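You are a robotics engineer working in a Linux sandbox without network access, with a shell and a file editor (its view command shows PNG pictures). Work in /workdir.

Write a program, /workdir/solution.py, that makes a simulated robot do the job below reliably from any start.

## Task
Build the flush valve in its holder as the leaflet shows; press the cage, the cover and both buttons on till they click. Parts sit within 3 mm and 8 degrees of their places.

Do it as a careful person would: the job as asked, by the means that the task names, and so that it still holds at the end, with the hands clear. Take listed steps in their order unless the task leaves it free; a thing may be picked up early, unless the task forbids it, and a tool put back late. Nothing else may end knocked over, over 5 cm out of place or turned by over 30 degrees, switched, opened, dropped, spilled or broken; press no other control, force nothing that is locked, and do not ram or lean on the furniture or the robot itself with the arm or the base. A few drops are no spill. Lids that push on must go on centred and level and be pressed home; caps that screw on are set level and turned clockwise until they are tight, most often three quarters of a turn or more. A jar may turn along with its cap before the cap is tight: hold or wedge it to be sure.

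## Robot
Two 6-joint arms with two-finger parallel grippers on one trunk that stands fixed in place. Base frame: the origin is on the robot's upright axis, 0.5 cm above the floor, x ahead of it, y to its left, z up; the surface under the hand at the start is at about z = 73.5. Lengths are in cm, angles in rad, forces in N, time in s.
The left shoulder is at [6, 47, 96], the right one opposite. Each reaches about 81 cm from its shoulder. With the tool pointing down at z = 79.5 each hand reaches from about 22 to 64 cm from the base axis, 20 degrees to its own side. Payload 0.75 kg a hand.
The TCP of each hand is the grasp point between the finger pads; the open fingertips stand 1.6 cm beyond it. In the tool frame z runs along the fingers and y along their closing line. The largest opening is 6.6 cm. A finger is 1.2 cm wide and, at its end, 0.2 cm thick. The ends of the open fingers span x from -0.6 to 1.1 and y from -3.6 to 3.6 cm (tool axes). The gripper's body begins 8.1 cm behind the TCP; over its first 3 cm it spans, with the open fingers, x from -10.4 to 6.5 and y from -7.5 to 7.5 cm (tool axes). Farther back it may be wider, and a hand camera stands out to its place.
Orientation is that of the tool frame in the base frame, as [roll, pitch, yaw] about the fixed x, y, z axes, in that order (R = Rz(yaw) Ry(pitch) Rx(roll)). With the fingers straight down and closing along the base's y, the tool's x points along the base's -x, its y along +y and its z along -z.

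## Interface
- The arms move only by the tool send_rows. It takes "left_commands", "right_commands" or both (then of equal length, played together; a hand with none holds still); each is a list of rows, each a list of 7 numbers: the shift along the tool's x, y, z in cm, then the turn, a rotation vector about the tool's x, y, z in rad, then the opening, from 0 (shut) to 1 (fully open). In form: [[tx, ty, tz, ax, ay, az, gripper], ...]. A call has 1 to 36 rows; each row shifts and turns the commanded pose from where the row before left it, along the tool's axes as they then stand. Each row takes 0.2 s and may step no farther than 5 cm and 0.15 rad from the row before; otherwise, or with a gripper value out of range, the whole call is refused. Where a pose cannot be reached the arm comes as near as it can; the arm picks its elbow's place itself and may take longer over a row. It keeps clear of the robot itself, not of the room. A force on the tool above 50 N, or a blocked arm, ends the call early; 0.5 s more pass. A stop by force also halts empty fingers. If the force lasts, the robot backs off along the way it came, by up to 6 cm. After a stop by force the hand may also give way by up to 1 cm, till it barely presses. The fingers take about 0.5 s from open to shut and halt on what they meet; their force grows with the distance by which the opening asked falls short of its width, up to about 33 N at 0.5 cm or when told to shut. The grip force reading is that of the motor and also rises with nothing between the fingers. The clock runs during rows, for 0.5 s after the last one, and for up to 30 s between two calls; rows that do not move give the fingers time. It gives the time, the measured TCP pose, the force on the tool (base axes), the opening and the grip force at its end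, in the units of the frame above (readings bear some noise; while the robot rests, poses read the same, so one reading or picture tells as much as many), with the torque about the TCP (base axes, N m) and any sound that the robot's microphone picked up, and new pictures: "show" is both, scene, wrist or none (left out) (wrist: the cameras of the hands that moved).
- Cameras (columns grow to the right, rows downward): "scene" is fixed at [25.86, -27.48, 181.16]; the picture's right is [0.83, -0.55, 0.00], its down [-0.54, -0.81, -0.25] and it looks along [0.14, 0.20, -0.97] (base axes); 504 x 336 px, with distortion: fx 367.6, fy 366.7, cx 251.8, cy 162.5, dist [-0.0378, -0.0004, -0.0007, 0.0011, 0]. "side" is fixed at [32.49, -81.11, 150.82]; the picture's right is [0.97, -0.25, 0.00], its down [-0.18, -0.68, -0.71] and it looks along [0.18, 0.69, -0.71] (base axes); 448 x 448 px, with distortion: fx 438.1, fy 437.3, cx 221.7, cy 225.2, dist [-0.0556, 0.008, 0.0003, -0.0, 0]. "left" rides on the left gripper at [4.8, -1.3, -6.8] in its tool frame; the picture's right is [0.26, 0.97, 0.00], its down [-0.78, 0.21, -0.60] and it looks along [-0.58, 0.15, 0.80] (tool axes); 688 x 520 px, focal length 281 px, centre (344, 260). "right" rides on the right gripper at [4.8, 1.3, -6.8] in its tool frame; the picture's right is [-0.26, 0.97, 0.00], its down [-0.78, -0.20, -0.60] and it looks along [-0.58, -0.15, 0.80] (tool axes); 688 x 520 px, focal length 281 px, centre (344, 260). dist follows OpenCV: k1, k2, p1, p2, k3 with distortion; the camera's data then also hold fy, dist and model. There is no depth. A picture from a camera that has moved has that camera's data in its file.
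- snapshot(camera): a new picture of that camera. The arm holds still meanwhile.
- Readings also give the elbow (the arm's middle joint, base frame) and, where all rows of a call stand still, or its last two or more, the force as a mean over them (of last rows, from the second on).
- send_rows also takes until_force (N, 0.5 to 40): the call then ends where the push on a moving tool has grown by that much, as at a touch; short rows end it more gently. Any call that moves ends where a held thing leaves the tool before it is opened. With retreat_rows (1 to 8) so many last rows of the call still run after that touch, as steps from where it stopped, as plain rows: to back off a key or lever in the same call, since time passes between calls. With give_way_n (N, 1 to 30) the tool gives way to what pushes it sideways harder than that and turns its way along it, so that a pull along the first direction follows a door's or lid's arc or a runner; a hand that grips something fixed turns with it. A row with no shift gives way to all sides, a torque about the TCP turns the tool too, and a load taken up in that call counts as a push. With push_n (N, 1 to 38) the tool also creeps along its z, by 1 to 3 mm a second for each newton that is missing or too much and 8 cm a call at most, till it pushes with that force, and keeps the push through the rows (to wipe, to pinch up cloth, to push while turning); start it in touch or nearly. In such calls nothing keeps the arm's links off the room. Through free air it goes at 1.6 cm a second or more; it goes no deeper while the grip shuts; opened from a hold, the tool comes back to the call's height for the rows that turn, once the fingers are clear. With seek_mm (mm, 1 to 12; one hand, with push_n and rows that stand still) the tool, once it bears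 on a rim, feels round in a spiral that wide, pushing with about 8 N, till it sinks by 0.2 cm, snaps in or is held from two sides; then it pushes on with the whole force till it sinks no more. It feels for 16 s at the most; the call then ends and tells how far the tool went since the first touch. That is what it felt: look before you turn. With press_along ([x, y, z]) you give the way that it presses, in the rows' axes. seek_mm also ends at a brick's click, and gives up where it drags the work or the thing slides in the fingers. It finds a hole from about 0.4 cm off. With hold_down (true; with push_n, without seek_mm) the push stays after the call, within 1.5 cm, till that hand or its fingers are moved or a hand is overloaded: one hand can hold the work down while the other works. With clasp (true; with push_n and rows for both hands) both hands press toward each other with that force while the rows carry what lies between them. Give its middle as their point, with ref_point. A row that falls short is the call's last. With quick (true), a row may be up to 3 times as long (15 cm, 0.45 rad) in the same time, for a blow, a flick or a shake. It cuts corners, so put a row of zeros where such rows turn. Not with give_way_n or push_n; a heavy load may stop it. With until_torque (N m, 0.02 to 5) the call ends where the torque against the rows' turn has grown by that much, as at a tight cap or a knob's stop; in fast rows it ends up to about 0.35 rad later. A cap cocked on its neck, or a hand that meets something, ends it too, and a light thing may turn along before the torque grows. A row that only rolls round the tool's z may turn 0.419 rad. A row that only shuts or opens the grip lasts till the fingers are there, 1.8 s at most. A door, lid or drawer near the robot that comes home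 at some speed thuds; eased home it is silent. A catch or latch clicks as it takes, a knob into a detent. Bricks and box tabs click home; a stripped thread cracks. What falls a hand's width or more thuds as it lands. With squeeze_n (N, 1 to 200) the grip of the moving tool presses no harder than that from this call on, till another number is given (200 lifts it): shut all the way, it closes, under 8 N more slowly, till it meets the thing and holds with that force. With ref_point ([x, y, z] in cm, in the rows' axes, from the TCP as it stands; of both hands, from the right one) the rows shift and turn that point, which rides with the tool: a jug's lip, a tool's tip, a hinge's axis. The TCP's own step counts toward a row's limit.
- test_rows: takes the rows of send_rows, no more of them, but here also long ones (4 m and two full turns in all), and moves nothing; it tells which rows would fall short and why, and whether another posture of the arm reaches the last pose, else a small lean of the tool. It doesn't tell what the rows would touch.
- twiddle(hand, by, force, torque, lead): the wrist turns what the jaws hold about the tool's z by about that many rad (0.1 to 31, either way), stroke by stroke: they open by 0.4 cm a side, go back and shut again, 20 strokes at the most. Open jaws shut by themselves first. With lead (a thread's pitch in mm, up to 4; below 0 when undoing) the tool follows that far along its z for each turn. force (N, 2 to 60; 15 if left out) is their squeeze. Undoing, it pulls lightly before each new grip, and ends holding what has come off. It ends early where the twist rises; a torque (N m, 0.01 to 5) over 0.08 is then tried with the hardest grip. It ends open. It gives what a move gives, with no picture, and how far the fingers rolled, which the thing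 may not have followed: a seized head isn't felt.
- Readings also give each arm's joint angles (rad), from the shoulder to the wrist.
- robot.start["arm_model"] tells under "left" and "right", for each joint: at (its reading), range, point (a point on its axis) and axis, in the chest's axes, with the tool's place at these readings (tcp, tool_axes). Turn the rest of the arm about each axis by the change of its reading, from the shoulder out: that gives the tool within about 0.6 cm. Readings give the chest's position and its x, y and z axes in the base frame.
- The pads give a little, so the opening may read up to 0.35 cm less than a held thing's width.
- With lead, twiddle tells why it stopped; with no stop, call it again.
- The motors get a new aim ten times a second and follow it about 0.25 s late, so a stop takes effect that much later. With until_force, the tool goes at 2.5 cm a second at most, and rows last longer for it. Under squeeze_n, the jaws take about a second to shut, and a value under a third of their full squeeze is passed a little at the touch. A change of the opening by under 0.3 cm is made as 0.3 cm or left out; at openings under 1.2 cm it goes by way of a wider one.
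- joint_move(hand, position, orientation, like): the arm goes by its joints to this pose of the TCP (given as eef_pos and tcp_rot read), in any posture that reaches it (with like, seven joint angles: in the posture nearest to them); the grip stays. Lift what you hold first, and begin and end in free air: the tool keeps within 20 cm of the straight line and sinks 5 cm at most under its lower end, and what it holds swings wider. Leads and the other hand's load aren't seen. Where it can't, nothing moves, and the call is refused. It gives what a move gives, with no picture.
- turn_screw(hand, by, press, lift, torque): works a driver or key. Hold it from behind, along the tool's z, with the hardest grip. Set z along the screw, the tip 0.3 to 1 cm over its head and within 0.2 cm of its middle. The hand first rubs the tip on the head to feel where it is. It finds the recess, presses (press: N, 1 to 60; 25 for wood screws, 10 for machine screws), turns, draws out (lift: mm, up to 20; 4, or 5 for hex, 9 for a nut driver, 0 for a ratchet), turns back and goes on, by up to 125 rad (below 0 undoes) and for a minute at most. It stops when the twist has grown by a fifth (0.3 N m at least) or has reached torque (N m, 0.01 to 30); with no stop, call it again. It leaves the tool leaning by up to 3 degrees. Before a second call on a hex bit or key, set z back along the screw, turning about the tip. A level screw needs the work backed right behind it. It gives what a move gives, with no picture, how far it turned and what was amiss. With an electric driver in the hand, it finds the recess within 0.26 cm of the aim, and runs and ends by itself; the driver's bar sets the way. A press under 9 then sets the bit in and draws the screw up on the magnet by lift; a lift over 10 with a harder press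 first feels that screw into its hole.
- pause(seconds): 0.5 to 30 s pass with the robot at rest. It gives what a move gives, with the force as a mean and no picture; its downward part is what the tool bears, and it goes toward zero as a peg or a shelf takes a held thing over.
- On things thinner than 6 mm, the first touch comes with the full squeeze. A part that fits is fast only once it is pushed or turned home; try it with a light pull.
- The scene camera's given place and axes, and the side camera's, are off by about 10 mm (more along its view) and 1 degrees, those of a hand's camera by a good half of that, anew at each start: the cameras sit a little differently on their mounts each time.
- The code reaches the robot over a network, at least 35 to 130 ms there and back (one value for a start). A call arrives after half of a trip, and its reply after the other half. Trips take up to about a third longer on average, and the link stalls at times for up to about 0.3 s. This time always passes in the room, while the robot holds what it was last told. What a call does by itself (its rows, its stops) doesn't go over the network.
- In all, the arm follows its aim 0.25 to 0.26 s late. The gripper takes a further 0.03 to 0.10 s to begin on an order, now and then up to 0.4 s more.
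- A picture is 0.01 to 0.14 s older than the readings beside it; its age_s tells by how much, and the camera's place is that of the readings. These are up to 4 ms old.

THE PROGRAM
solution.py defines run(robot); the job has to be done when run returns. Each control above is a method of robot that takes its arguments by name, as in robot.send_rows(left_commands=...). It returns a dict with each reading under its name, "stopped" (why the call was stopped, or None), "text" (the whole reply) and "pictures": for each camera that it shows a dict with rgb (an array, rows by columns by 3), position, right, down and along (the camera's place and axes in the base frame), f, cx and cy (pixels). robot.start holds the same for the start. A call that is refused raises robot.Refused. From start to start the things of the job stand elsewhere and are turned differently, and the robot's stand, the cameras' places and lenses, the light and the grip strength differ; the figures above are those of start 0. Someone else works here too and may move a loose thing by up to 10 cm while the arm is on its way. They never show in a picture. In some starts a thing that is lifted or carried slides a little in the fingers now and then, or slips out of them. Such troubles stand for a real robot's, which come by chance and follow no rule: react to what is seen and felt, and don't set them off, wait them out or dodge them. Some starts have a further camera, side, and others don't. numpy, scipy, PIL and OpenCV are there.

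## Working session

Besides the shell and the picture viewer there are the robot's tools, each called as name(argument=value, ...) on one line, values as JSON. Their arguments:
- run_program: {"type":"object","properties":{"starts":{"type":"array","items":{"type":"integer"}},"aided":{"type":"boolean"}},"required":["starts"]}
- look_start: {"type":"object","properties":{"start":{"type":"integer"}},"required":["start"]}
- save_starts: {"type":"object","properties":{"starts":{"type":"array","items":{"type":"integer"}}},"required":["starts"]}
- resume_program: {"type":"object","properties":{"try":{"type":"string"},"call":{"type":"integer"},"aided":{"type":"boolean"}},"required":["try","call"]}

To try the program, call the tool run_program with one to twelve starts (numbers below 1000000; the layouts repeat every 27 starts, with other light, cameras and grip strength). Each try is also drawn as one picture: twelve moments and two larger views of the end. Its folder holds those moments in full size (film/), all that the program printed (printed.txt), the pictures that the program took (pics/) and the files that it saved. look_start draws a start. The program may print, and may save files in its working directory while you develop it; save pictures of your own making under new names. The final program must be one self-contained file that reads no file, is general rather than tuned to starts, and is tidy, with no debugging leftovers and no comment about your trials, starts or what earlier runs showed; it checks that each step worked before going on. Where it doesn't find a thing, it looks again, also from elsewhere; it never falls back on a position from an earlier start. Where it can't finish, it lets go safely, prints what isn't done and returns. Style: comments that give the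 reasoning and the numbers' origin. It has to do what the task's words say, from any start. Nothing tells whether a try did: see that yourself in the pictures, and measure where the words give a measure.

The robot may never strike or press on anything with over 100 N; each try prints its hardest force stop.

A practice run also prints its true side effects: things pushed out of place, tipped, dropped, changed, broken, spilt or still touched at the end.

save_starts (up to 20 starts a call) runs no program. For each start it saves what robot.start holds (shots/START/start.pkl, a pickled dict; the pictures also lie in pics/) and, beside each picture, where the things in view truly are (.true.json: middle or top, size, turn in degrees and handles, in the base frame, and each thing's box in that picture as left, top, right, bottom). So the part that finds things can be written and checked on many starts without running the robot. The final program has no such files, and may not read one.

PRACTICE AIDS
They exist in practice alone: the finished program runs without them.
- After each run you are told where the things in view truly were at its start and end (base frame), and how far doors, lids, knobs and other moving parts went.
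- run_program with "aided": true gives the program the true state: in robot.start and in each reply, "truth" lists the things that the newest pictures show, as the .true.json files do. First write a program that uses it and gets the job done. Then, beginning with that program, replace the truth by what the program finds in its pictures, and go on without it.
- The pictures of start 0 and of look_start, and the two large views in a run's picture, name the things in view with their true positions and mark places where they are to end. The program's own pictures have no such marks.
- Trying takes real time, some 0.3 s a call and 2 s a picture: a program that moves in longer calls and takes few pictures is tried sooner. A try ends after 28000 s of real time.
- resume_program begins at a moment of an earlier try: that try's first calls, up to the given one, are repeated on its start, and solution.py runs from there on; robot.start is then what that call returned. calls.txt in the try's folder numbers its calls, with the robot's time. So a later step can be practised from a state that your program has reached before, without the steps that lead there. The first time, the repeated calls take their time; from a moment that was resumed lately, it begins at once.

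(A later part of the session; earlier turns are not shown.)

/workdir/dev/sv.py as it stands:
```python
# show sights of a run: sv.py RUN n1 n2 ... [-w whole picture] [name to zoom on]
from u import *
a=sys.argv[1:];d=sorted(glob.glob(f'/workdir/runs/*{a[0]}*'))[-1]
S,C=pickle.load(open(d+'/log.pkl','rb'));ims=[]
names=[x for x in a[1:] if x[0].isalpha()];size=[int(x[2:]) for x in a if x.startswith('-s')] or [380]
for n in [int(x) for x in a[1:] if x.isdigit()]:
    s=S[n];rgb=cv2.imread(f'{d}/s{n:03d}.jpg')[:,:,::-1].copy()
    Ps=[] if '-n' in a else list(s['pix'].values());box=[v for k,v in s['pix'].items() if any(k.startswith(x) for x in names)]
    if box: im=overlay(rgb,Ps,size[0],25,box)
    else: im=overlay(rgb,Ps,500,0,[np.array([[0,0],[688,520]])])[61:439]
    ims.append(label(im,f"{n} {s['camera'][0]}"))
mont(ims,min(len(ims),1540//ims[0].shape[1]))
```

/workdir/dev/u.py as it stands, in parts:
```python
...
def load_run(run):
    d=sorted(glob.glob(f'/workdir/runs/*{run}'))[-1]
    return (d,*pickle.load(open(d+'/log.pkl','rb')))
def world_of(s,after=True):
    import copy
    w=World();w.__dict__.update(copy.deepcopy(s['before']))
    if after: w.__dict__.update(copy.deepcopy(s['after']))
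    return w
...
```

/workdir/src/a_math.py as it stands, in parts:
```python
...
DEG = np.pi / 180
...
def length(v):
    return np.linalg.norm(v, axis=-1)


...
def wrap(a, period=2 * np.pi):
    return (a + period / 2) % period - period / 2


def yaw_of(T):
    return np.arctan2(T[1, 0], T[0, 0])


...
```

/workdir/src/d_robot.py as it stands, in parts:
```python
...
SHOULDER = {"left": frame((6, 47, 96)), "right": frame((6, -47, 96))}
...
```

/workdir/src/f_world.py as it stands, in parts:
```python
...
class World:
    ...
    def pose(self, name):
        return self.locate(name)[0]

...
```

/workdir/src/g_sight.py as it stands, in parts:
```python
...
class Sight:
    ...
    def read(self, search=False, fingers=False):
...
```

run_program(starts=[162,143,166,167,168,169,170,171,172,173,174,175], aided=true)

```text
start 162: the program ran to its end; ended at 827 s after 615 calls; force stops 0; side effects: none; picture: runs/026_start162/film.png
truly, at the start (base frame, cm): tank gasket middle [37.9, 27.3, 74.0], turned -77.0 degrees; valve seat middle [33.5, -11.0, 79.5], turned -29.0 degrees; valve seal middle [21.2, 15.6, 74.1], turned -152.0 degrees; lift tube middle [48.9, 18.6, 77.3], turned -138.0 degrees; green float middle [43.7, 4.5, 74.5], turned -172.0 degrees; blue float middle [61.9, 26.2, 74.9], turned -7.0 degrees; overflow pipe middle [66.4, -23.4, 79.7], turned -99.0 degrees; overflow funnel middle [39.2, -47.0, 74.9], turned 74.0 degrees; valve cage middle [49.4, -49.3, 76.1], turned -70.0 degrees; top cover middle [45.5, -27.5, 74.7], turned -150.0 degrees; big button middle [46.3, -39.6, 74.2], turned -172.0 degrees; small button middle [40.7, -20.0, 74.2], turned 1.0 degrees
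truly, at the end (base frame, cm): tank gasket middle [49.3, -7.6, 77.5], turned -2.0 degrees; valve seat middle [49.5, -9.6, 81.7], turned -85.0 degrees; valve seal middle [49.3, -7.6, 79.7], turned -34.0 degrees; lift tube middle [49.3, -7.6, 83.2], turned 100.0 degrees; green float middle [49.3, -7.7, 81.7], turned -80.0 degrees; blue float middle [49.3, -7.7, 84.1], turned 22.0 degrees; overflow pipe middle [49.8, -12.8, 84.7], turned -20.0 degrees; overflow funnel middle [49.8, -12.8, 91.0], turned 10.0 degrees; valve cage middle [49.3, -7.6, 83.1], turned -40.0 degrees; top cover middle [49.5, -9.7, 88.3], turned -85.0 degrees; big button middle [49.2, -6.7, 89.4], turned 95.0 degrees; small button middle [49.4, -8.9, 89.4], turned 95.0 degrees
seal: it isn't between the fingers
The valve is built.
615 sim 827.00 real 1677.40 pictures 222

start 143: the program ran to its end; ended at 883 s after 640 calls; force stops 0; side effects: none; picture: runs/026_start143/film.png
truly, at the start (base frame, cm): tank gasket middle [30.6, -2.2, 75.1], turned 46.0 degrees; valve seat middle [42.3, 3.5, 80.2], turned -93.0 degrees; valve seal middle [43.5, 29.1, 75.2], turned 126.0 degrees; lift tube middle [50.1, 26.2, 78.1], turned 167.0 degrees; green float middle [56.9, 20.2, 75.6], turned 12.0 degrees; blue float middle [70.4, 34.0, 76.0], turned 29.0 degrees; overflow pipe middle [46.6, -27.9, 80.4], turned -117.0 degrees; overflow funnel middle [63.8, -5.2, 76.0], turned 139.0 degrees; valve cage middle [58.2, -16.0, 77.1], turned 125.0 degrees; top cover middle [63.5, -38.7, 75.7], turned -73.0 degrees; big button middle [43.4, -15.0, 75.3], turned 46.0 degrees; small button middle [39.2, -8.0, 75.3], turned -40.0 degrees
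truly, at the end (base frame, cm): tank gasket middle [49.9, 1.5, 78.3], turned -21.0 degrees; valve seat middle [50.0, -0.4, 82.2], turned -86.0 degrees; lift tube middle [49.8, 1.3, 83.6], turned 85.0 degrees; green float middle [49.9, 1.3, 82.2], turned -44.0 degrees; blue float middle [49.9, 1.3, 84.5], turned 32.0 degrees; overflow pipe middle [50.2, -3.5, 84.9], turned -90.0 degrees; overflow funnel middle [50.2, -3.4, 90.8], turned 180.0 degrees; valve cage middle [49.8, 1.4, 83.5], turned -131.0 degrees; top cover middle [50.0, -0.6, 88.3], turned -86.0 degrees; big button middle [49.8, 2.3, 89.3], turned 94.0 degrees; small button middle [49.9, 0.2, 89.3], turned -86.0 degrees
big button: it isn't between the fingers
The valve is built.
640 sim 882.80 real 1613.96 pictures 230

start 166: the program ran to its end; ended at 765 s after 578 calls; force stops 0; side effects: none; picture: runs/026_start166/film.png
truly, at the start (base frame, cm): tank gasket middle [27.1, 19.8, 75.4], turned -39.0 degrees; valve seat middle [39.3, 16.4, 80.8], turned 123.0 degrees; valve seal middle [51.6, 43.1, 75.5], turned -26.0 degrees; lift tube middle [63.7, 21.6, 78.6], turned 36.0 degrees; green float middle [56.5, 22.4, 75.9], turned 2.0 degrees; blue float middle [33.6, 1.1, 76.3], turned 25.0 degrees; overflow pipe middle [47.9, -25.2, 81.0], turned -63.0 degrees; overflow funnel middle [54.0, -49.7, 76.3], turned 11.0 degrees; valve cage middle [55.6, -18.0, 77.5], turned -80.0 degrees; top cover middle [35.2, -9.2, 76.1], turned 25.0 degrees; big button middle [45.7, -13.3, 75.6], turned -136.0 degrees; small button middle [35.8, -19.5, 75.6], turned 151.0 degrees
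truly, at the end (base frame, cm): tank gasket middle [47.4, -0.9, 78.8], turned 11.0 degrees; valve seat middle [47.3, -2.9, 82.9], turned -90.0 degrees; valve seal middle [47.3, -1.0, 80.9], turned -31.0 degrees; lift tube middle [47.4, -1.0, 84.4], turned 25.0 degrees; green float middle [47.3, -1.1, 82.9], turned -68.0 degrees; overflow pipe middle [47.3, -6.1, 85.8], turned -29.0 degrees; overflow funnel middle [47.4, -6.1, 92.0], turned 1.0 degrees; valve cage middle [47.3, -1.0, 84.3], turned 134.0 degrees; top cover middle [47.4, -3.1, 89.3], turned -89.0 degrees; big button middle [47.3, -0.1, 90.5], turned 91.0 degrees; small button middle [47.4, -2.3, 90.5], turned -90.0 degrees
The valve is built.
578 sim 764.50 real 1728.40 pictures 213

start 167: the program ran to its end; ended at 855 s after 570 calls; force stops 0; side effects: none; picture: runs/026_start167/film.png
truly, at the start (base frame, cm): tank gasket middle [56.8, 21.6, 74.7], turned 14.0 degrees; valve seat middle [32.3, 39.0, 80.1], turned 69.0 degrees; valve seal middle [55.7, 52.3, 74.8], turned 98.0 degrees; lift tube middle [50.4, 30.4, 77.9], turned 2.0 degrees; green float middle [57.5, 6.6, 75.2], turned -32.0 degrees; blue float middle [39.9, 24.8, 75.6], turned -47.0 degrees; overflow pipe middle [66.3, -11.6, 80.2], turned -102.0 degrees; overflow funnel middle [49.7, -32.9, 75.6], turned -31.0 degrees; valve cage middle [48.9, -14.2, 76.8], turned 20.0 degrees; top cover middle [25.1, -0.9, 75.4], turned -21.0 degrees; big button middle [45.8, -3.5, 74.9], turned -134.0 degrees; small button middle [63.7, -3.6, 74.9], turned 124.0 degrees; valve leaflet middle [76.9, 21.4, 86.8], turned -92.0 degrees
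truly, at the end (base frame, cm): tank gasket middle [47.2, 9.4, 78.1], turned -38.0 degrees; valve seat middle [47.5, 7.5, 82.2], turned -84.0 degrees; valve seal middle [47.3, 9.5, 80.2], turned 30.0 degrees; lift tube middle [47.3, 9.5, 83.7], turned -74.0 degrees; green float middle [47.3, 9.6, 82.2], turned -38.0 degrees; blue float middle [47.4, 9.5, 84.6], turned 168.0 degrees; overflow pipe middle [47.8, 4.4, 85.1], turned 5.0 degrees; overflow funnel middle [47.9, 4.5, 91.3], turned 35.0 degrees; valve cage middle [47.3, 9.5, 83.6], turned -129.0 degrees; top cover middle [47.5, 7.4, 88.6], turned -84.0 degrees; big button middle [47.2, 10.4, 89.8], turned 97.0 degrees; small button middle [47.4, 8.2, 89.8], turned -83.0 degrees
The valve is built.
570 sim 855.20 real 1577.50 pictures 210

start 168: the program ran to its end; ended at 980 s after 726 calls; force stops 0; side effects: none; picture: runs/026_start168/film.png
truly, at the start (base frame, cm): tank gasket middle [52.1, 10.6, 74.3], turned -83.0 degrees; valve seat middle [42.9, 29.8, 79.5], turned -5.0 degrees; valve seal middle [59.5, 33.1, 74.4], turned 74.0 degrees; lift tube middle [41.7, 1.2, 77.4], turned 75.0 degrees; green float middle [58.2, -21.7, 74.8], turned -49.0 degrees; blue float middle [66.6, 30.4, 75.2], turned 135.0 degrees; overflow pipe middle [47.4, -34.6, 79.7], turned -87.0 degrees; overflow funnel middle [32.8, -22.4, 75.2], turned 50.0 degrees; valve cage middle [64.0, -33.1, 76.3], turned 144.0 degrees; top cover middle [27.1, -31.5, 75.0], turned 96.0 degrees; big button middle [45.4, -44.2, 74.5], turned -164.0 degrees; small button middle [38.9, -16.4, 74.5], turned -166.0 degrees
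truly, at the end (base frame, cm): tank gasket middle [49.9, -4.2, 77.6], turned -69.0 degrees; valve seat middle [49.7, -6.1, 81.6], turned -96.0 degrees; valve seal middle [49.9, -4.2, 79.7], turned 97.0 degrees; lift tube middle [49.9, -4.1, 83.0], turned 96.0 degrees; green float middle [49.9, -4.1, 81.6], turned 79.0 degrees; blue float middle [49.9, -4.2, 83.9], turned 125.0 degrees; overflow pipe middle [49.4, -9.1, 84.4], turned -67.0 degrees; overflow funnel middle [49.5, -9.0, 90.4], turned 94.0 degrees; valve cage middle [49.9, -4.2, 82.9], turned -52.0 degrees; top cover middle [49.7, -6.2, 87.8], turned -95.0 degrees; big button middle [50.0, -3.3, 88.9], turned 85.0 degrees; small button middle [49.8, -5.4, 88.9], turned -96.0 degrees
seal: the fingers missed it
The valve is built.
726 sim 980.40 real 2177.21 pictures 250

start 169: the program ran to its end; ended at 789 s after 539 calls; force stops 0; side effects: none; picture: runs/026_start169/film.png
truly, at the start (base frame, cm): tank gasket middle [27.8, 3.5, 74.2], turned 164.0 degrees; valve seat middle [47.8, 27.7, 79.6], turned 72.0 degrees; valve seal middle [42.5, -13.8, 74.3], turned -110.0 degrees; lift tube middle [37.2, 41.7, 77.4], turned -145.0 degrees; green float middle [66.9, 28.5, 74.7], turned -149.0 degrees; blue float middle [37.3, 9.9, 75.1], turned -1.0 degrees; overflow pipe middle [49.4, -11.8, 79.8], turned -54.0 degrees; overflow funnel middle [54.5, -41.4, 75.1], turned 122.0 degrees; valve cage middle [57.8, -10.2, 76.3], turned 116.0 degrees; top cover middle [31.5, -28.0, 74.9], turned -37.0 degrees; big button middle [38.8, -1.1, 74.4], turned -130.0 degrees; small button middle [48.5, -17.0, 74.4], turned 5.0 degrees; valve leaflet middle [77.6, 1.2, 86.5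], turned -102.0 degrees
truly, at the end (base frame, cm): tank gasket middle [48.3, 2.4, 77.6], turned -92.0 degrees; valve seat middle [48.3, 0.4, 81.8], turned -89.0 degrees; valve seal middle [48.3, 2.3, 79.8], turned 2.0 degrees; lift tube middle [48.3, 2.3, 83.4], turned -112.0 degrees; green float middle [48.4, 2.3, 81.9], turned 172.0 degrees; blue float middle [48.3, 2.3, 84.2], turned 52.0 degrees; overflow pipe middle [48.4, -2.8, 84.7], turned -47.0 degrees; overflow funnel middle [48.4, -2.7, 91.0], turned 77.0 degrees; valve cage middle [48.3, 2.4, 83.2], turned -134.0 degrees; top cover middle [48.4, 0.3, 88.3], turned -88.0 degrees; big button middle [48.3, 3.3, 89.5], turned -88.0 degrees; small button middle [48.3, 1.1, 89.5], turned 91.0 degrees
The valve is built.
539 sim 789.10 real 1585.85 pictures 202

start 170: the program ran to its end; ended at 931 s after 677 calls; force stops 0; side effects: none; picture: runs/026_start170/film.png
truly, at the start (base frame, cm): tank gasket middle [30.6, -2.2, 75.1], turned 46.0 degrees; valve seat middle [42.3, 3.5, 80.2], turned -93.0 degrees; valve seal middle [43.5, 29.1, 75.2], turned 126.0 degrees; lift tube middle [50.1, 26.2, 78.1], turned 167.0 degrees; green float middle [56.9, 20.2, 75.6], turned 13.0 degrees; blue float middle [70.4, 34.0, 76.0], turned 29.0 degrees; overflow pipe middle [46.6, -27.9, 80.4], turned -117.0 degrees; overflow funnel middle [63.8, -5.2, 76.0], turned 139.0 degrees; valve cage middle [58.2, -16.0, 77.1], turned 125.0 degrees; top cover middle [63.5, -38.7, 75.7], turned -73.0 degrees; big button middle [43.4, -15.0, 75.3], turned 46.0 degrees; small button middle [39.2, -8.0, 75.3], turned -40.0 degrees
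truly, at the end (base frame, cm): tank gasket middle [49.8, 1.4, 78.3], turned 4.0 degrees; valve seat middle [49.9, -0.4, 82.2], turned -85.0 degrees; valve seal middle [49.7, 1.4, 80.3], turned 131.0 degrees; lift tube middle [49.7, 1.4, 83.6], turned 94.0 degrees; green float middle [49.7, 1.4, 82.2], turned -44.0 degrees; blue float middle [49.7, 1.4, 84.5], turned -14.0 degrees; overflow pipe middle [50.2, -3.4, 84.9], turned -114.0 degrees; overflow funnel middle [50.2, -3.3, 90.8], turned 179.0 degrees; valve cage middle [49.8, 1.4, 83.5], turned -129.0 degrees; top cover middle [49.9, -0.5, 88.2], turned -85.0 degrees; big button middle [49.7, 2.3, 89.3], turned -86.0 degrees; small button middle [49.9, 0.2, 89.3], turned -84.0 degrees
The valve is built.
677 sim 930.80 real 1892.37 pictures 244

start 171: the program ran to its end; ended at 1165 s after 783 calls; force stops 0; side effects: none; picture: runs/026_start171/film.png
truly, at the start (base frame, cm): tank gasket middle [33.7, 2.5, 73.5], turned -141.0 degrees; valve seat middle [39.9, 18.3, 78.7], turned 88.0 degrees; valve seal middle [61.4, 11.0, 73.6], turned -33.0 degrees; lift tube middle [54.1, 32.5, 76.6], turned -2.0 degrees; green float middle [64.7, 41.3, 74.0], turned -57.0 degrees; blue float middle [63.2, 25.0, 74.4], turned 10.0 degrees; overflow pipe middle [51.6, -22.9, 78.9], turned -92.0 degrees; overflow funnel middle [27.2, -12.1, 74.4], turned 110.0 degrees; valve cage middle [53.0, -14.3, 75.5], turned 35.0 degrees; top cover middle [45.0, -14.3, 74.1], turned -83.0 degrees; big button middle [43.6, 7.6, 73.7], turned -15.0 degrees; small button middle [62.5, -11.2, 73.7], turned -115.0 degrees
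truly, at the end (base frame, cm): tank gasket middle [52.9, 3.5, 76.8], turned 148.0 degrees; valve seat middle [52.9, 1.5, 80.9], turned -89.0 degrees; valve seal middle [52.9, 3.4, 78.9], turned -59.0 degrees; lift tube middle [52.9, 3.4, 82.3], turned -175.0 degrees; green float middle [52.9, 3.4, 80.9], turned -115.0 degrees; blue float middle [52.9, 3.5, 83.2], turned -25.0 degrees; overflow pipe middle [53.0, -1.6, 83.7], turned -115.0 degrees; overflow funnel middle [53.0, -1.5, 89.8], turned 45.0 degrees; valve cage middle [52.9, 3.5, 82.2], turned -133.0 degrees; top cover middle [52.9, 1.4, 87.2], turned -89.0 degrees; big button middle [52.9, 4.4, 88.3], turned -88.0 degrees; small button middle [52.9, 2.2, 88.3], turned 92.0 degrees
The valve is built.
783 sim 1164.70 real 2537.96 pictures 258

start 172: the program ran to its end; ended at 755 s after 555 calls; force stops 0; side effects: none; picture: runs/026_start172/film.png
truly, at the start (base frame, cm): tank gasket middle [53.1, 17.9, 74.8], turned -178.0 degrees; valve seat middle [34.2, 15.4, 80.3], turned -152.0 degrees; valve seal middle [63.0, 36.0, 74.9], turned -24.0 degrees; lift tube middle [49.6, 28.6, 78.1], turned 56.0 degrees; green float middle [36.1, 5.4, 75.3], turned 43.0 degrees; blue float middle [40.4, 26.9, 75.7], turned 168.0 degrees; overflow pipe middle [45.0, -24.7, 80.5], turned -119.0 degrees; overflow funnel middle [58.9, 0.7, 75.7], turned -168.0 degrees; valve cage middle [62.6, -12.7, 76.9], turned 158.0 degrees; top cover middle [53.3, -27.4, 75.4], turned -90.0 degrees; big button middle [47.8, -12.9, 75.0], turned -34.0 degrees; small button middle [53.9, -13.7, 75.0], turned -74.0 degrees
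truly, at the end (base frame, cm): tank gasket middle [47.7, 1.7, 78.2], turned 119.0 degrees; valve seat middle [47.9, -0.3, 82.5], turned -86.0 degrees; valve seal middle [47.7, 1.7, 80.4], turned -26.0 degrees; lift tube middle [47.7, 1.8, 84.1], turned -24.0 degrees; green float middle [47.7, 1.7, 82.5], turned 96.0 degrees; blue float middle [47.7, 1.7, 85.0], turned 95.0 degrees; overflow pipe middle [48.1, -3.6, 85.5], turned -107.0 degrees; overflow funnel middle [48.1, -3.6, 91.9], turned 179.0 degrees; valve cage middle [47.7, 1.7, 84.0], turned -130.0 degrees; top cover middle [47.9, -0.4, 89.1], turned -86.0 degrees; big button middle [47.7, 2.7, 90.3], turned 95.0 degrees; small button middle [47.8, 0.4, 90.3], turned 95.0 degrees
The valve is built.
555 sim 755.10 real 1479.24 pictures 210

start 173: the program ran to its end; ended at 888 s after 659 calls; force stops 0; side effects: none; picture: runs/026_start173/film.png
truly, at the start (base frame, cm): tank gasket middle [35.0, 3.4, 73.6], turned 116.0 degrees; valve seat middle [57.1, 27.5, 78.9], turned 19.0 degrees; valve seal middle [66.8, 10.7, 73.7], turned 119.0 degrees; lift tube middle [45.7, 29.1, 76.7], turned 147.0 degrees; green float middle [59.7, 41.5, 74.1], turned 62.0 degrees; blue float middle [43.8, 39.3, 74.5], turned 100.0 degrees; overflow pipe middle [57.7, -12.4, 79.1], turned -102.0 degrees; overflow funnel middle [53.6, -6.2, 74.5], turned 2.0 degrees; valve cage middle [44.4, -10.2, 75.7], turned 74.0 degrees; top cover middle [48.4, -20.4, 74.3], turned -6.0 degrees; big button middle [58.9, -17.5, 73.8], turned 74.0 degrees; small button middle [67.9, -34.8, 73.8], turned 62.0 degrees
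truly, at the end (base frame, cm): tank gasket middle [49.0, 10.2, 76.9], turned 117.0 degrees; valve seat middle [49.1, 8.3, 81.0], turned -86.0 degrees; valve seal middle [49.0, 10.2, 78.9], turned 84.0 degrees; lift tube middle [49.0, 10.2, 82.5], turned 67.0 degrees; green float middle [49.1, 10.2, 81.0], turned -24.0 degrees; blue float middle [49.0, 10.2, 83.4], turned -18.0 degrees; overflow pipe middle [49.3, 5.2, 83.8], turned -4.0 degrees; overflow funnel middle [49.4, 5.2, 89.9], turned -13.0 degrees; valve cage middle [49.0, 10.2, 82.4], turned 49.0 degrees; top cover middle [49.1, 8.2, 87.3], turned -86.0 degrees; big button middle [48.9, 11.1, 88.4], turned -85.0 degrees; small button middle [49.1, 8.9, 88.4], turned 95.0 degrees
The valve is built.
659 sim 888.40 real 1735.69 pictures 239

start 174: the program ran to its end; ended at 886 s after 605 calls; force stops 0; side effects: none; picture: runs/026_start174/film.png
truly, at the start (base frame, cm): tank gasket middle [34.8, 34.9, 73.7], turned -27.0 degrees; valve seat middle [44.6, 16.0, 78.8], turned 11.0 degrees; valve seal middle [64.7, 8.8, 73.8], turned -128.0 degrees; lift tube middle [51.5, 39.7, 76.7], turned -165.0 degrees; green float middle [43.6, -0.4, 74.2], turned 5.0 degrees; blue float middle [48.5, 24.6, 74.6], turned 101.0 degrees; overflow pipe middle [62.2, -13.9, 78.9], turned -104.0 degrees; overflow funnel middle [37.7, -15.0, 74.6], turned -109.0 degrees; valve cage middle [34.1, 6.4, 75.7], turned 59.0 degrees; top cover middle [51.2, -20.5, 74.3], turned -46.0 degrees; big button middle [54.3, -31.7, 73.9], turned -11.0 degrees; small button middle [60.2, -31.1, 73.9], turned 73.0 degrees
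truly, at the end (base frame, cm): tank gasket middle [50.9, 8.2, 76.9], turned 48.0 degrees; valve seat middle [51.1, 6.4, 80.8], turned -87.0 degrees; valve seal middle [51.0, 8.2, 78.8], turned -166.0 degrees; lift tube middle [51.0, 8.2, 82.2], turned 110.0 degrees; green float middle [51.0, 8.1, 80.9], turned -17.0 degrees; blue float middle [50.9, 8.2, 83.1], turned 32.0 degrees; overflow pipe middle [51.3, 3.4, 83.5], turned -88.0 degrees; overflow funnel middle [51.3, 3.5, 89.4], turned -153.0 degrees; valve cage middle [51.0, 8.2, 82.1], turned 50.0 degrees; top cover middle [51.1, 6.2, 86.8], turned -85.0 degrees; big button middle [50.9, 9.1, 87.9], turned 94.0 degrees; small button middle [51.1, 7.0, 87.9], turned -85.0 degrees
funnel: it isn't between the fingers
The valve is built.
605 sim 885.90 real 1670.27 pictures 218

start 175: the program ran to its end; ended at 727 s after 534 calls; force stops 0; side effects: none; picture: runs/026_start175/film.png
truly, at the start (base frame, cm): tank gasket middle [54.4, 18.9, 73.8], turned 29.0 degrees; valve seat middle [39.9, 37.8, 79.0], turned 147.0 degrees; valve seal middle [35.5, 22.0, 73.9], turned -23.0 degrees; lift tube middle [60.3, 6.4, 76.9], turned -16.0 degrees; green float middle [64.6, 32.9, 74.3], turned 117.0 degrees; blue float middle [63.9, 19.7, 74.7], turned -8.0 degrees; overflow pipe middle [41.9, -17.0, 79.2], turned -124.0 degrees; overflow funnel middle [47.8, -28.3, 74.7], turned -160.0 degrees; valve cage middle [55.9, -3.2, 75.8], turned -25.0 degrees; top cover middle [32.0, 6.0, 74.5], turned -63.0 degrees; big button middle [59.6, -17.3, 74.0], turned 98.0 degrees; small button middle [29.3, -4.6, 74.0], turned -154.0 degrees
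truly, at the end (base frame, cm): tank gasket middle [48.1, 5.4, 77.1], turned 20.0 degrees; valve seat middle [48.0, 3.4, 81.1], turned -93.0 degrees; valve seal middle [48.1, 5.3, 79.1], turned -2.0 degrees; lift tube middle [48.2, 5.3, 82.5], turned -42.0 degrees; green float middle [48.2, 5.3, 81.1], turned 77.0 degrees; blue float middle [48.2, 5.3, 83.4], turned -13.0 degrees; overflow pipe middle [41.9, -17.0, 79.2], turned -124.0 degrees; overflow funnel middle [47.8, -28.3, 74.7], turned -160.0 degrees; valve cage middle [48.1, 5.3, 82.4], turned 34.0 degrees; top cover middle [32.0, 6.0, 74.5], turned -63.0 degrees; big button middle [59.6, -17.3, 74.0], turned 98.0 degrees; small button middle [29.3, -4.6, 74.0], turned -154.0 degrees
Not fitted: cage, pipe, cover, funnel, big button, small button
534 sim 727.20 real 1334.97 pictures 234
```

```bash
cd /workdir && grep -n "== cage" runs/026_start175/log.txt; grep -A400 "== cage" runs/026_start175/log.txt | grep -E "plan|error|placed|!!|gap|spun|SETB|hand change|choose" | cut -c1-150 | head -70
```

```text
274:279 == cage
279 plan cage right tilt 120 stops 1 costs 0.36 4.37
287 gap 4.80 expected 4.96 28.00
301 plan cage left tilt 80 stops 0 costs 0.00 1.46
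307 gap 4.86 expected 4.96 27.70
312 in hand change [2.4 1.9 -0. 0.5 -1.6 -2.2] 4.83
313 error [-6.1 2. 98.5 0.6 1.1 0.5] [-3.6 3.8 98.6 1. -0.4 -2.8]
318 error [2. -0.3 74.9 -0.3 -0.7 -0.1] [2.3 -0.4 74.7 -0.5 -0.8 -0.7]
326 error [-0.8 1.9 61. 0.2 -0.3 0.3] [-0.1 2. 60.8 0.4 -0.6 0.1]
333 in hand change [-0.9 -0.7 -0.3 -0.5 0.6 2. ] 4.83
334 error [0.1 0.4 16.4 0.1 0.1 -0. ] [-0.4 -1. 16. -0.6 0.3 1.5]
340 in hand change [-1.2 -0.2 -0.2 -0.7 1. 2.5] 4.83
341 error [-0.9 0.8 1.9 0.1 0.5 -0.1] [-1.7 -0.9 1. -0.9 1.2 2. ]
350 in hand change [-1. 0.9 1.2 0.1 0.9 1.5] 4.82
351 error [-1. 0.5 0.7 0.3 0.4 0. ] [-2. -2.2 0.8 -1.6 1.3 1.2]
359 !! {'heard': 'snap'}
361 in hand change [0.8 1.5 2.2 0.6 -0.3 -6.9] 4.82
362 error [-1.4 -1.4 -1.9 -0.6 0.1 0.3] [-0.1 -0.7 0.1 -0.2 -0.5 -6.6]
366 choose [8. 6.7 6.7 6.6 6.2 4.2 4. 4.6 4.7 4.7 4.7 3.9 3.9 3.8 3.1 3.5 3.2 3.4 3.8]
366 placed [8. 6.] [0.2 0.1 -0. 0.4 -1.5 -8.7]
366 plan cage left tilt 80 stops 0 costs 1.73 1.44
372 gap 4.86 expected 4.96 27.60
376 error [-1.2 -0.1 0.6 -0.1 -0.7 -8. ] [-0.5 0.2 0.6 0.3 -0.7 -8.2]
379 error [-1. 0.3 0.6 0.3 -0.5 -8. ] [-0.5 0.3 0.4 0.5 -0.7 -8.2]
383 choose [8.3 6.4 6.4 6.1 6. 3.9 4.2 3.3 3.4 3.7 3.7 3.6 3.4 3.8 3.6 2.9 3.5 3.5 4. ]
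383 placed [8.3 5.9] [-0. 0.2 -0.4 0.5 -1.3 -9.3]
383 plan cage left tilt 80 stops 0 costs 1.69 1.47
389 gap 4.86 expected 4.96 28.30
393 error [-1.5 -0.1 0.3 -0. -0.6 -8.4] [-0.9 0.3 0.1 0.5 -0.8 -8.4]
396 error [-1. 0.4 0.4 0.5 -0.7 -8.2] [-1. -0.4 0.1 -0.1 -0.7 -8.2]
400 choose [8.4 6.7 6.6 6.4 6. 4.3 3.9 3.7 3.8 4.2 4.1 3.7 3.5 3.4 3.7 3.4 3.7 3.5 3.4]
400 placed [8.3 6.3] [-0.1 0.1 -0.3 0.6 -1.3 -9.3]
400 plan cage left tilt 65 stops 0 costs 1.65 1.49
407 gap 4.86 expected 4.96 28.20
411 error [-0.5 -0.1 0.6 -0.2 -0.6 -8.4] [0. 0.4 0.3 0.3 -0.8 -8.5]
414 error [-0.2 0.2 0.6 0.5 -0.6 -8.4] [-0.1 -0.7 0.1 -0.2 -0.6 -8.7]
418 choose [7.7 6.6 6.5 6.8 6.6 3.5 4.7 4.7 4.8 4.8 4.7 3.6 3.5 3.2 4. 3.5 3.6 3.6 3.6]
418 placed [7.7 5.6] [-0.3 -1.4 -0.6 -0.9 -0.8 -8. ]
418 plan cage left tilt 80 stops 0 costs 1.63 1.47
427 gap 4.86 expected 4.96 28.10
428 in hand change [-1.5 0.2 0.3 0.3 1.1 0.2] 4.86
431 error [-0.5 -1.1 0.4 -0.2 -0.2 -8. ] [0.2 0.1 0.3 0.3 -0.4 -8. ]
434 error [-0.2 0.2 0.5 0.3 -0.3 -7.9] [0.2 0.1 0.1 0.2 -0.4 -7.9]
438 choose [8.3 6.8 6.7 6.6 6.3 5.6 3.4 3.3 3.9 3.9 3.6 3.7 3.2 3.3 3.8 3.4 4. 3.7 3.6]
438 placed [8.4 6.6] [0. 0.4 -0.4 0.4 -0.9 -8.4]
438 plan cage left tilt 80 stops 0 costs 1.62 1.47
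444 gap 4.86 expected 4.96 27.70
448 error [-0.6 -0.2 0.2 -0.2 -0.5 -8. ] [-0.1 0.4 0.1 0.5 -0.7 -8. ]
451 error [-0.3 0.3 0. 0.5 -0.7 -7.8] [-0. 0.4 0.2 0.5 -0.8 -8. ]
455 choose [8.4 6.4 6.1 6. 5.9 4.6 4. 3.3 3.8 4.2 4. 3.6 3.4 3.2 3.7 3.6 2.8 3.6 3.6]
455 placed [8.4 6.1] [0.2 0. -0.4 0.2 -1.6 -9.1]
455 plan cage left tilt 65 stops 0 costs 1.66 1.50
462 gap 4.86 expected 4.96 27.90
466 error [-0.4 0.1 0.6 -0.5 -0.8 -8.5] [0.1 -0.1 0.5 -0.7 -0.7 -8.5]
469 error [-0.3 0.3 0.8 -0.7 -0.6 -8.4] [0.3 0.3 0.5 -0.3 -0.8 -8.4]
473 choose [7.8 6.9 6.8 6.7 6.2 4.5 3.7 4. 3.9 3.9 3.8 3.8 3.3 3.2 3.6 3.4 3.7 3.3 3.5]
473 placed [7.8 6.2] [0.3 -0.4 -0.7 -0.5 -1.1 -8.4]
473 plan cage left tilt 80 stops 0 costs 1.61 1.48
484 gap 4.86 expected 4.96 27.70
488 error [0.2 -0.2 0.4 -0.2 -0.8 -8.4] [0.5 0.3 0.2 0.2 -0.9 -8.4]
491 error [0.4 0.5 0.5 0.2 -0.6 -8.1] [0.7 0.2 0.2 0.1 -0.7 -8.2]
495 choose [8.3 7. 6.9 6.8 6.6 7.5 3.6 4.1 4.2 4. 4.1 3.9 3.1 3.6 3.6 3.6 3.3 4. 3.9]
495 placed [8.3 6.9] [0.6 0.5 -0.1 0.5 -1. -8.5]
495 plan cage left tilt 80 stops 0 costs 1.65 1.47
502 gap 4.86 expected 4.96 28.30
503 in hand change [1.2 -0.8 0.7 -0.9 -0.9 0.2] 4.86
506 error [-0.8 0.1 0.6 -0.4 -0.7 -8.1] [-0.6 0.2 0.2 -0.2 -0.7 -8.1]
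509 error [-0.6 0.2 0.5 -0.2 -0.6 -7.9] [-0.4 0.1 0.1 -0.3 -0.7 -8. ]
513 choose [8.6 7. 6.9 6.8 6.5 3.9 3.9 4.3 4.3 4.4 4.4 4.2 3.1 3.6 3.3 3.2 4. 4. 3.9]
513 placed [8.6 6.9] [0.4 0.6 -0.3 0.4 -0.6 -8.5]
513 plan cage left tilt 70 stops 0 costs 1.62 1.49
```

```bash
cd /workdir && W=150 dev/lg 026_start175 333 362 "aim"; cat > /tmp/t14.py <<'E'
from u import *
d,S,C=load_run(sys.argv[1]);a,b=map(int,sys.argv[2:4])
for n,k,kw,r in C:
    if a<=n<=b and r.get('truth'):
        t={x['name']:x for x in r['truth']}
        if 'valve cage' in t and 'valve seat' in t: print(n,k,np.array(t['valve cage']['centre']),t['valve cage']['yaw'],np.array(t['valve seat']['centre']),t['valve seat']['yaw'])
E
dev/py /tmp/t14.py 026_start175 310 366; cat dev/clicks.py
```

```text
333 #143 l 3 cage:0.50/2.9
333 in hand change [-0.9 -0.7 -0.3 -0.5 0.6 2. ] 4.83
334 #144 r 12 cage:0.64/2.4
334 error [0.1 0.4 16.4 0.1 0.1 -0. ] [-0.4 -1. 16. -0.6 0.3 1.5]
336 settle 2 [-0.5 -0.7 1.1] [-0.1 -0.2 0.3] drift [-0.1 -0.4 0.4 -0.2 -0.5 0.2]
337 sink 0 [-1.3 0.9 4.3 0.3 0. 0.3] [-3.0, 2.1, 2.6] 4.83
338 sink 2 [-1.1 0.5 1.7 0.1 0.3 0.1] [0.3, 0.3, 4.1] 4.83
340 #145 l 3 cage:0.54/2.2
340 in hand change [-1.2 -0.2 -0.2 -0.7 1. 2.5] 4.83
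341 #146 r 10 cage:0.59/2.3
341 error [-0.9 0.8 1.9 0.1 0.5 -0.1] [-1.7 -0.9 1. -0.9 1.2 2. ]
342 sink 0 [-1.4 -1.1 0.9 0.1 -0.1 0.5] [-3.9, 2.1, 3.6] 4.82
343 sink 4 [-1.1 -1. 0.7 0.1 0.2 -0. ] [-3.6, 2.8, 6.9] 4.82
344 sink 8 [-1.1 -0.3 0.2 0. -0. 0.2] [-2.0, 1.2, 10.3] 4.82
345 sink 11 [-0.9 0.5 0.1 0.4 0. 0.3] [3.6, -0.3, 13.4] 4.82
346 sink 15 [-1.1 0.2 0.2 0.2 0.2 0.1] [-1.2, 1.2, 18.0] 4.82
347 sink 18 [-1.1 0.2 0. -0. 0.1 0.1] [1.0, 0.2, 21.7] 4.82
348 sink 20 [-1. 0.1 0. 0. 0.4 0.1] [3.3, -1.1, 22.5] 4.82
350 #147 l 3 cage:0.47/1.8
350 in hand change [-1. 0.9 1.2 0.1 0.9 1.5] 4.82
351 #148 r 10 cage:0.55/3.1
351 error [-1. 0.5 0.7 0.3 0.4 0. ] [-2. -2.2 0.8 -1.6 1.3 1.2]
353 sink 0 [-2.5 -0.8 5. 0.4 0.1 0.3] [-5.2, 2.8, 3.0] 4.82
354 sink 4 [-2.5 -0.7 5. 0.5 -0. 0.5] [-0.6, 2.2, 9.6] 4.82
355 sink 8 [-2.5 -0.7 4.9 0.5 -0.1 0.5] [-0.3, 3.1, 12.2] 4.82
356 sink 12 [-2.8 -1.1 4.7 0.3 0.2 0.4] [-3.4, 4.2, 16.8] 4.82
357 sink 15 [-2.9 -1.3 4.6 0.3 0.1 0.3] [0.8, 2.7, 18.3] 4.82
358 sink 19 [-2.8 -1.9 4.2 0.3 0.5 0.4] [7.0, -0.6, 22.4] 4.82
359 !! {'heard': 'snap'}
359 sink 23 [-1.2 -2.2 -2.3 -0.6 0.3 0.3] [3.4, -2.9, 22.7] 4.82
361 #149 l 4 cage:0.73/5.8
361 in hand change [0.8 1.5 2.2 0.6 -0.3 -6.9] 4.82
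362 #150 r 10 cage:0.62/1.4
362 error [-1.4 -1.4 -1.9 -0.6 0.1 0.3] [-0.1 -0.7 0.1 -0.2 -0.5 -6.6]
310 send_rows [48.3  5.1 92.3] 38.0 [47.9  3.6 81.1] -92.0
311 send_rows [48.3  5.1 92.2] 38.0 [47.9  3.6 81.1] -92.0
312 snapshot [48.3  5.1 92.2] 38.0 [47.9  3.6 81.1] -92.0
313 snapshot [48.3  5.1 92.2] 38.0 [47.9  3.6 81.1] -92.0
314 send_rows [47.8  5.4 91.3] 40.0 [47.9  3.6 81.1] -92.0
315 send_rows [47.7  5.4 90.3] 40.0 [47.9  3.6 81.1] -92.0
316 send_rows [47.8  5.4 89.9] 40.0 [47.9  3.6 81.1] -92.0
317 snapshot [47.8  5.4 89.9] 40.0 [47.9  3.6 81.1] -92.0
318 snapshot [47.8  5.4 89.9] 40.0 [47.9  3.6 81.1] -92.0
319 send_rows [47.8  5.4 89.3] 40.0 [47.9  3.6 81.1] -92.0
320 send_rows [47.9  5.4 89.1] 41.0 [47.9  3.6 81.1] -92.0
321 send_rows [47.8  5.4 89.1] 41.0 [47.9  3.6 81.1] -92.0
322 send_rows [47.9  5.5 89. ] 41.0 [47.9  3.6 81.1] -92.0
323 send_rows [48.   5.3 88.4] 41.0 [47.9  3.6 81.1] -92.0
324 send_rows [48.1  5.2 88.5] 41.0 [47.9  3.6 81.1] -92.0
325 snapshot [48.1  5.2 88.5] 41.0 [47.9  3.6 81.1] -92.0
326 snapshot [48.1  5.2 88.5] 41.0 [47.9  3.6 81.1] -92.0
327 send_rows [48.   5.5 87.4] 41.0 [47.9  3.6 81.1] -92.0
328 send_rows [48.2  5.4 86.6] 41.0 [47.9  3.6 81.1] -92.0
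329 send_rows [48.   5.4 86. ] 41.0 [48.   3.6 81.1] -93.0
330 send_rows [48.1  5.4 85.1] 41.0 [48.   3.6 81.1] -93.0
331 send_rows [48.   5.3 84.5] 41.0 [48.   3.6 81.1] -93.0
332 send_rows [48.   5.4 84. ] 41.0 [48.   3.6 81.1] -93.0
333 snapshot [48.   5.4 84. ] 41.0 [48.   3.6 81.1] -93.0
334 snapshot [48.   5.4 84. ] 41.0 [48.   3.6 81.1] -93.0
335 send_rows [47.9  5.4 83.4] 39.0 [48.   3.6 81.1] -93.0
336 send_rows [48.1  5.4 83.3] 39.0 [48.   3.6 81.1] -93.0
337 send_rows [48.1  5.3 82.8] 39.0 [48.   3.5 81.1] -93.0
338 send_rows [48.1  5.3 82.6] 39.0 [48.   3.4 81.1] -93.0
339 send_rows [48.   5.3 82.6] 39.0 [48.   3.4 81.1] -93.0
340 snapshot [48.   5.3 82.6] 39.0 [48.   3.4 81.1] -93.0
341 snapshot [48.   5.3 82.6] 39.0 [48.   3.4 81.1] -93.0
342 send_rows [48.1  5.3 82.6] 37.0 [48.   3.4 81.1] -92.0
343 send_rows [48.1  5.3 82.6] 37.0 [48.   3.4 81.1] -92.0
344 send_rows [48.1  5.3 82.6] 37.0 [48.   3.4 81.1] -92.0
345 send_rows [48.   5.3 82.5] 37.0 [48.   3.4 81.1] -92.0
346 send_rows [48.   5.3 82.5] 37.0 [48.   3.4 81.1] -92.0
347 send_rows [48.   5.3 82.5] 37.0 [48.   3.4 81.1] -92.0
348 send_rows [48.   5.3 82.5] 36.0 [48.   3.4 81.1] -92.0
349 send_rows [48.   5.3 82.6] 36.0 [48.   3.4 81.1] -92.0
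350 snapshot [48.   5.3 82.6] 36.0 [48.   3.4 81.1] -92.0
351 snapshot [48.   5.3 82.6] 36.0 [48.   3.4 81.1] -92.0
352 send_rows [48.   5.3 83. ] 36.0 [48.   3.4 81.1] -91.0
353 send_rows [48.1  5.3 83. ] 36.0 [48.   3.4 81.1] -92.0
354 send_rows [48.1  5.3 83. ] 36.0 [48.   3.4 81.1] -92.0
355 send_rows [48.1  5.3 83. ] 36.0 [48.   3.4 81.1] -92.0
356 send_rows [48.1  5.3 83. ] 36.0 [48.   3.4 81.1] -92.0
357 send_rows [48.1  5.3 83. ] 36.0 [48.   3.4 81.1] -92.0
358 send_rows [48.1  5.3 82.9] 36.0 [48.   3.4 81.1] -92.0
359 send_rows [48.   5.4 82.4] 35.0 [47.9  3.5 81.1] -92.0
360 send_rows [48.   5.3 82.4] 35.0 [48.   3.4 81.1] -92.0
361 snapshot [48.   5.3 82.4] 35.0 [48.   3.4 81.1] -92.0
362 snapshot [48.   5.3 82.4] 35.0 [48.   3.4 81.1] -92.0
363 send_rows [48.   5.3 82.4] 35.0 [48.   3.4 81.1] -92.0
364 send_rows [48.   5.3 82.4] 35.0 [48.   3.4 81.1] -92.0
365 snapshot [48.   5.3 82.4] 35.0 [48.   3.4 81.1] -92.0
366 snapshot [48.   5.3 82.4] 35.0 [48.   3.4 81.1] -92.0
import glob,re,sys,numpy as np,collections
for f in sorted(glob.glob(f'/workdir/runs/{sys.argv[1]}/log.txt')):
    p=None;o=[];last=0;top=collections.defaultdict(int);slid=collections.defaultdict(float);want=False
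    for l in open(f):
        w=re.sub(r'[\[\],]',' ',l).split()
        if len(w)<3: continue
        if w[1]=='==': p=w[2]
        if w[1]=='sink':
            last=int(w[2]);top[p]=max(top[p],last)
            if want: o.append(f'{p}@{last}');want=False
        if w[1]=='!!' and 'snap' in l: want=True
        if w[1]=='error' and last>10: slid[p]+=float(w[10])-float(w[4]);last=0
    print(f.split('/')[-2],*o,'| top',*[top[k] for k in ('cage','pipe','cover','big','small')],'| slid',*[round(slid[k],1) for k in ('cage','pipe','cover','big','small')])
```

```bash
cd /workdir && python3 dev/sv.py 026_start175 141 143 147 149 142 144 148 150 cage -s385
```

```text
(no output)
```

View /tmp/a.png

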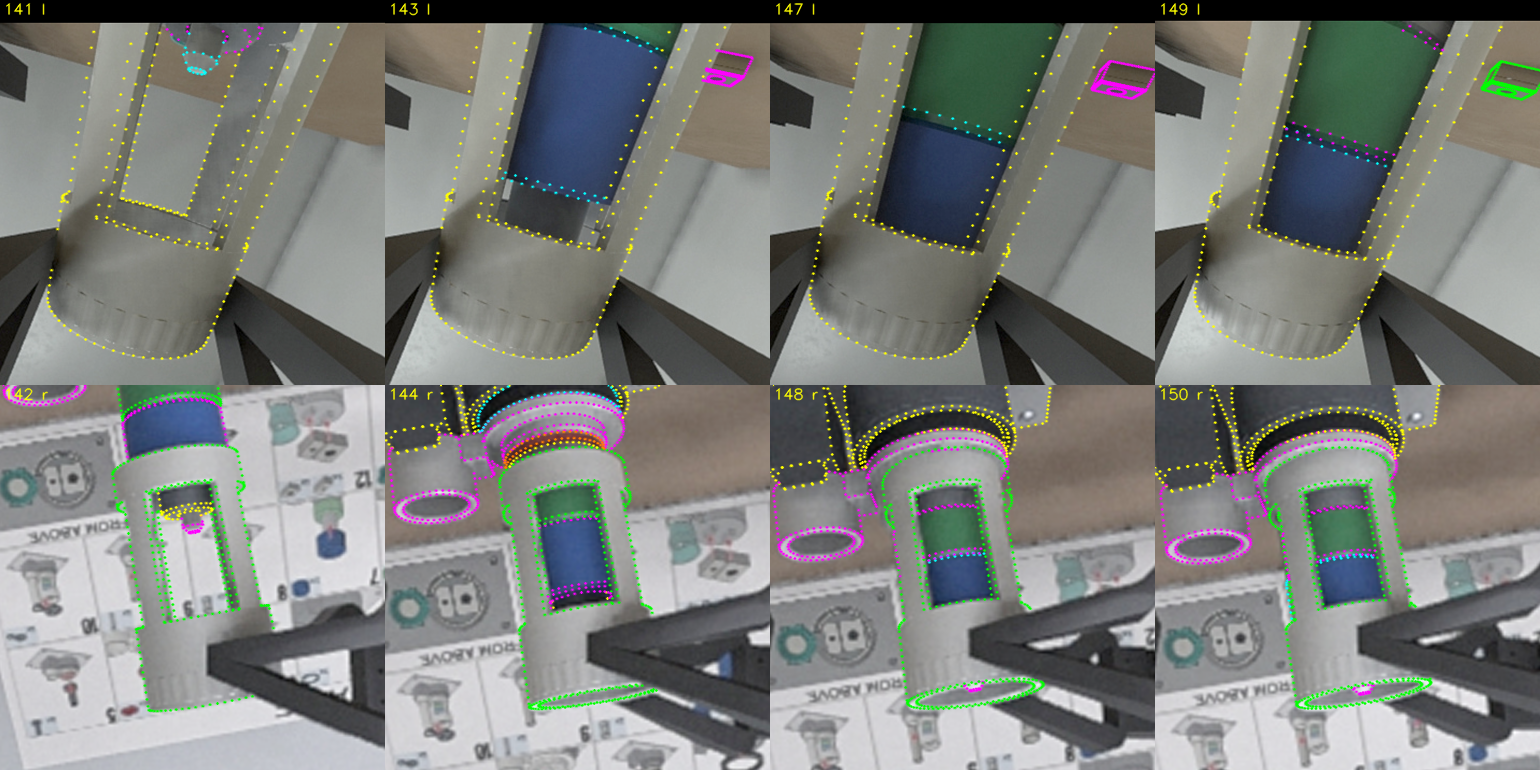

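```bash
cd /workdir && cat > /tmp/t15.py <<'E'
from u import *
import re
cases=[]
for d in sorted(glob.glob('/workdir/runs/02[2-6]_*')):
    S,C=pickle.load(open(d+'/log.pkl','rb'));t=S[-1]['truth'];y=t['valve seat']['yaw'];L=open(d+'/printed.txt').read()
    rel=lambda n,p,o=0:int(round((t[n]['yaw']-y-o+p/2)%p-p/2))
    row=[]
    for s in S[30:]:
        par=s['after']['parent']
        if par['cage'] in SHOULDER and 'cage' in s['sup']:
            w=world_of(s);T=w.pose('cage')
            if length((T-w.pose('holder'))[:2,3])<1.5:
                e=wrap(yaw_of(T)-yaw_of(w.pose('seat'))-(s['truth']['valve cage']['yaw']-s['truth']['valve seat']['yaw']-45)*DEG,90*DEG)/DEG
                if s['camera'][0]!=par['cage'][0]: row.append(f"{e:.0f}")
                cases.append((d,s))
    print(d[-12:],'built' in L,[rel('valve cage',90,45),rel('top cover',360),rel('big button',180),rel('small button',180)] if 'built' in L else '',' '.join(row[:12]))
pickle.dump(cases,open('/tmp/cagecases.pkl','wb'))
E
dev/py /tmp/t15.py
```

```text
022_start108 True [0, 0, 0, 0] 0 0 0 0 1 0
022_start114 True [0, 1, 0, 0] 1 0 0 1 0 1 0 -0
022_start115 True [0, 0, -1, 0] 0 1 -0 -0 -1 -1 -1
022_start116 False  
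022_start117 True [-1, -2, 0, 1] -0 -0 0 0 1 2
/022_start84 True [0, -1, -1, -1] 0 0 0 0 1 -0
/022_start86 True [1, 0, 0, 1] 1 1 1 1 -1 -1 -1
/022_start88 True [0, -1, -2, -1] -0 -0 -0 1 1 -0
/022_start91 True [1, -1, -1, -3] -0 -0 0 0 -0 -1
/022_start94 True [0, 0, -1, 0] 2 2 1 0 -1 0 1
023_start116 True [1, 2, 2, 0] -1 -1 -0 0 -0 -0
023_start118 True [0, 0, -1, -1] 0 1 -0 -1 -0 -0 -1
023_start119 True [0, 1, 2, 0] 2 1 0 -0 0 -0
023_start120 True [1, 1, 2, 0] -0 0 -0 -0 -1 -1
023_start121 True [1, 0, 0, 0] 0 1 -1 -0 -1 -1
023_start135 True [1, 0, 1, 0] 1 1 1 0 0 -1 -1 -0 -0 1 -1 0
023_start136 True [-1, 0, 1, -1] -0 0 1 0 1 1
023_start137 True [1, 0, 1, -1] -0 0 0 -0 -0 0
023_start138 True [0, -1, -2, -2] -0 -0 0 -0 0 -0
023_start139 False  0 -0 -0 -1 -1 0
023_start140 True [-1, 0, 0, 1] 2 1 1 0 0 -0 1
023_start141 True [0, 0, 1, 0] 1 1 1 1 0 -0 -1
024_start120 False  -0 -0 0 -0 -1 -1
024_start139 False  -0 -0 -1 -1 -1 -1 0 1 1 1 0 -0
024_start142 True [1, 0, -1, -1] 0 -0 -0 -0 0 0 -1 -2
024_start143 True [0, 0, 0, 0] 0 1 1 1 -0 0
024_start144 True [-1, 0, 0, -1] -0 0 0 1 1 2 2 0 1
024_start145 True [0, 1, 0, 2] 1 1 1 0 -1 -1 -1 0 0
024_start146 True [0, 0, 0, 0] -0 0 -0 0 -0 -0 -0 -0
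024_start147 False  0 0 0 -0 0 -2 -1 -2 -1
025_start120 True [0, 0, 0, -1] 1 1 0 1 1 -0
025_start139 True [-1, 1, 1, 2] -0 -1 -1 0 -1 -0
025_start147 True [0, 0, 0, 1] 3 3 3 1 -0 0
025_start148 True [-1, 1, 1, 0] 1 1 1 1 2 2
025_start162 False  
025_start163 True [1, 1, 1, 1] -0 -0 0 -0 1 1
025_start164 True [0, 0, 0, 0] -0 0 0 -0 0 0
025_start165 True [0, 0, 0, 0] 0 1 0 -1 -1 -1
026_start143 True [0, 0, 0, 0] 1 1 1 1 -0 -1
026_start162 True [0, 0, 0, 0] 1 1 1 1 0 0
026_start166 True [-1, 1, 1, 0] -0 -0 -1 -0 -0 -0 -0
026_start167 True [0, 0, 1, 1] 1 1 2 2 1 0 1
026_start168 True [-1, 1, 1, 0] -1 -0 0 -0 1 1
026_start169 True [0, 1, 1, 0] 0 -0 0 1 -0 -1
026_start170 True [1, 0, -1, 1] -0 0 0 -0 -0 0 -0
026_start171 True [1, 0, 1, 1] 0 1 1 1 0 0
026_start172 True [1, 0, 1, 1] -1 -1 -1 -1 -0 -1
026_start173 True [0, 0, 1, 1] -0 0 0 -0 0 -1 0
026_start174 True [2, 2, 1, 2] 0 -0 -1 0 -1 -2 -1
026_start175 False  2 2 2 3 5 8 1 -0 -0 -0 -0 -2
```

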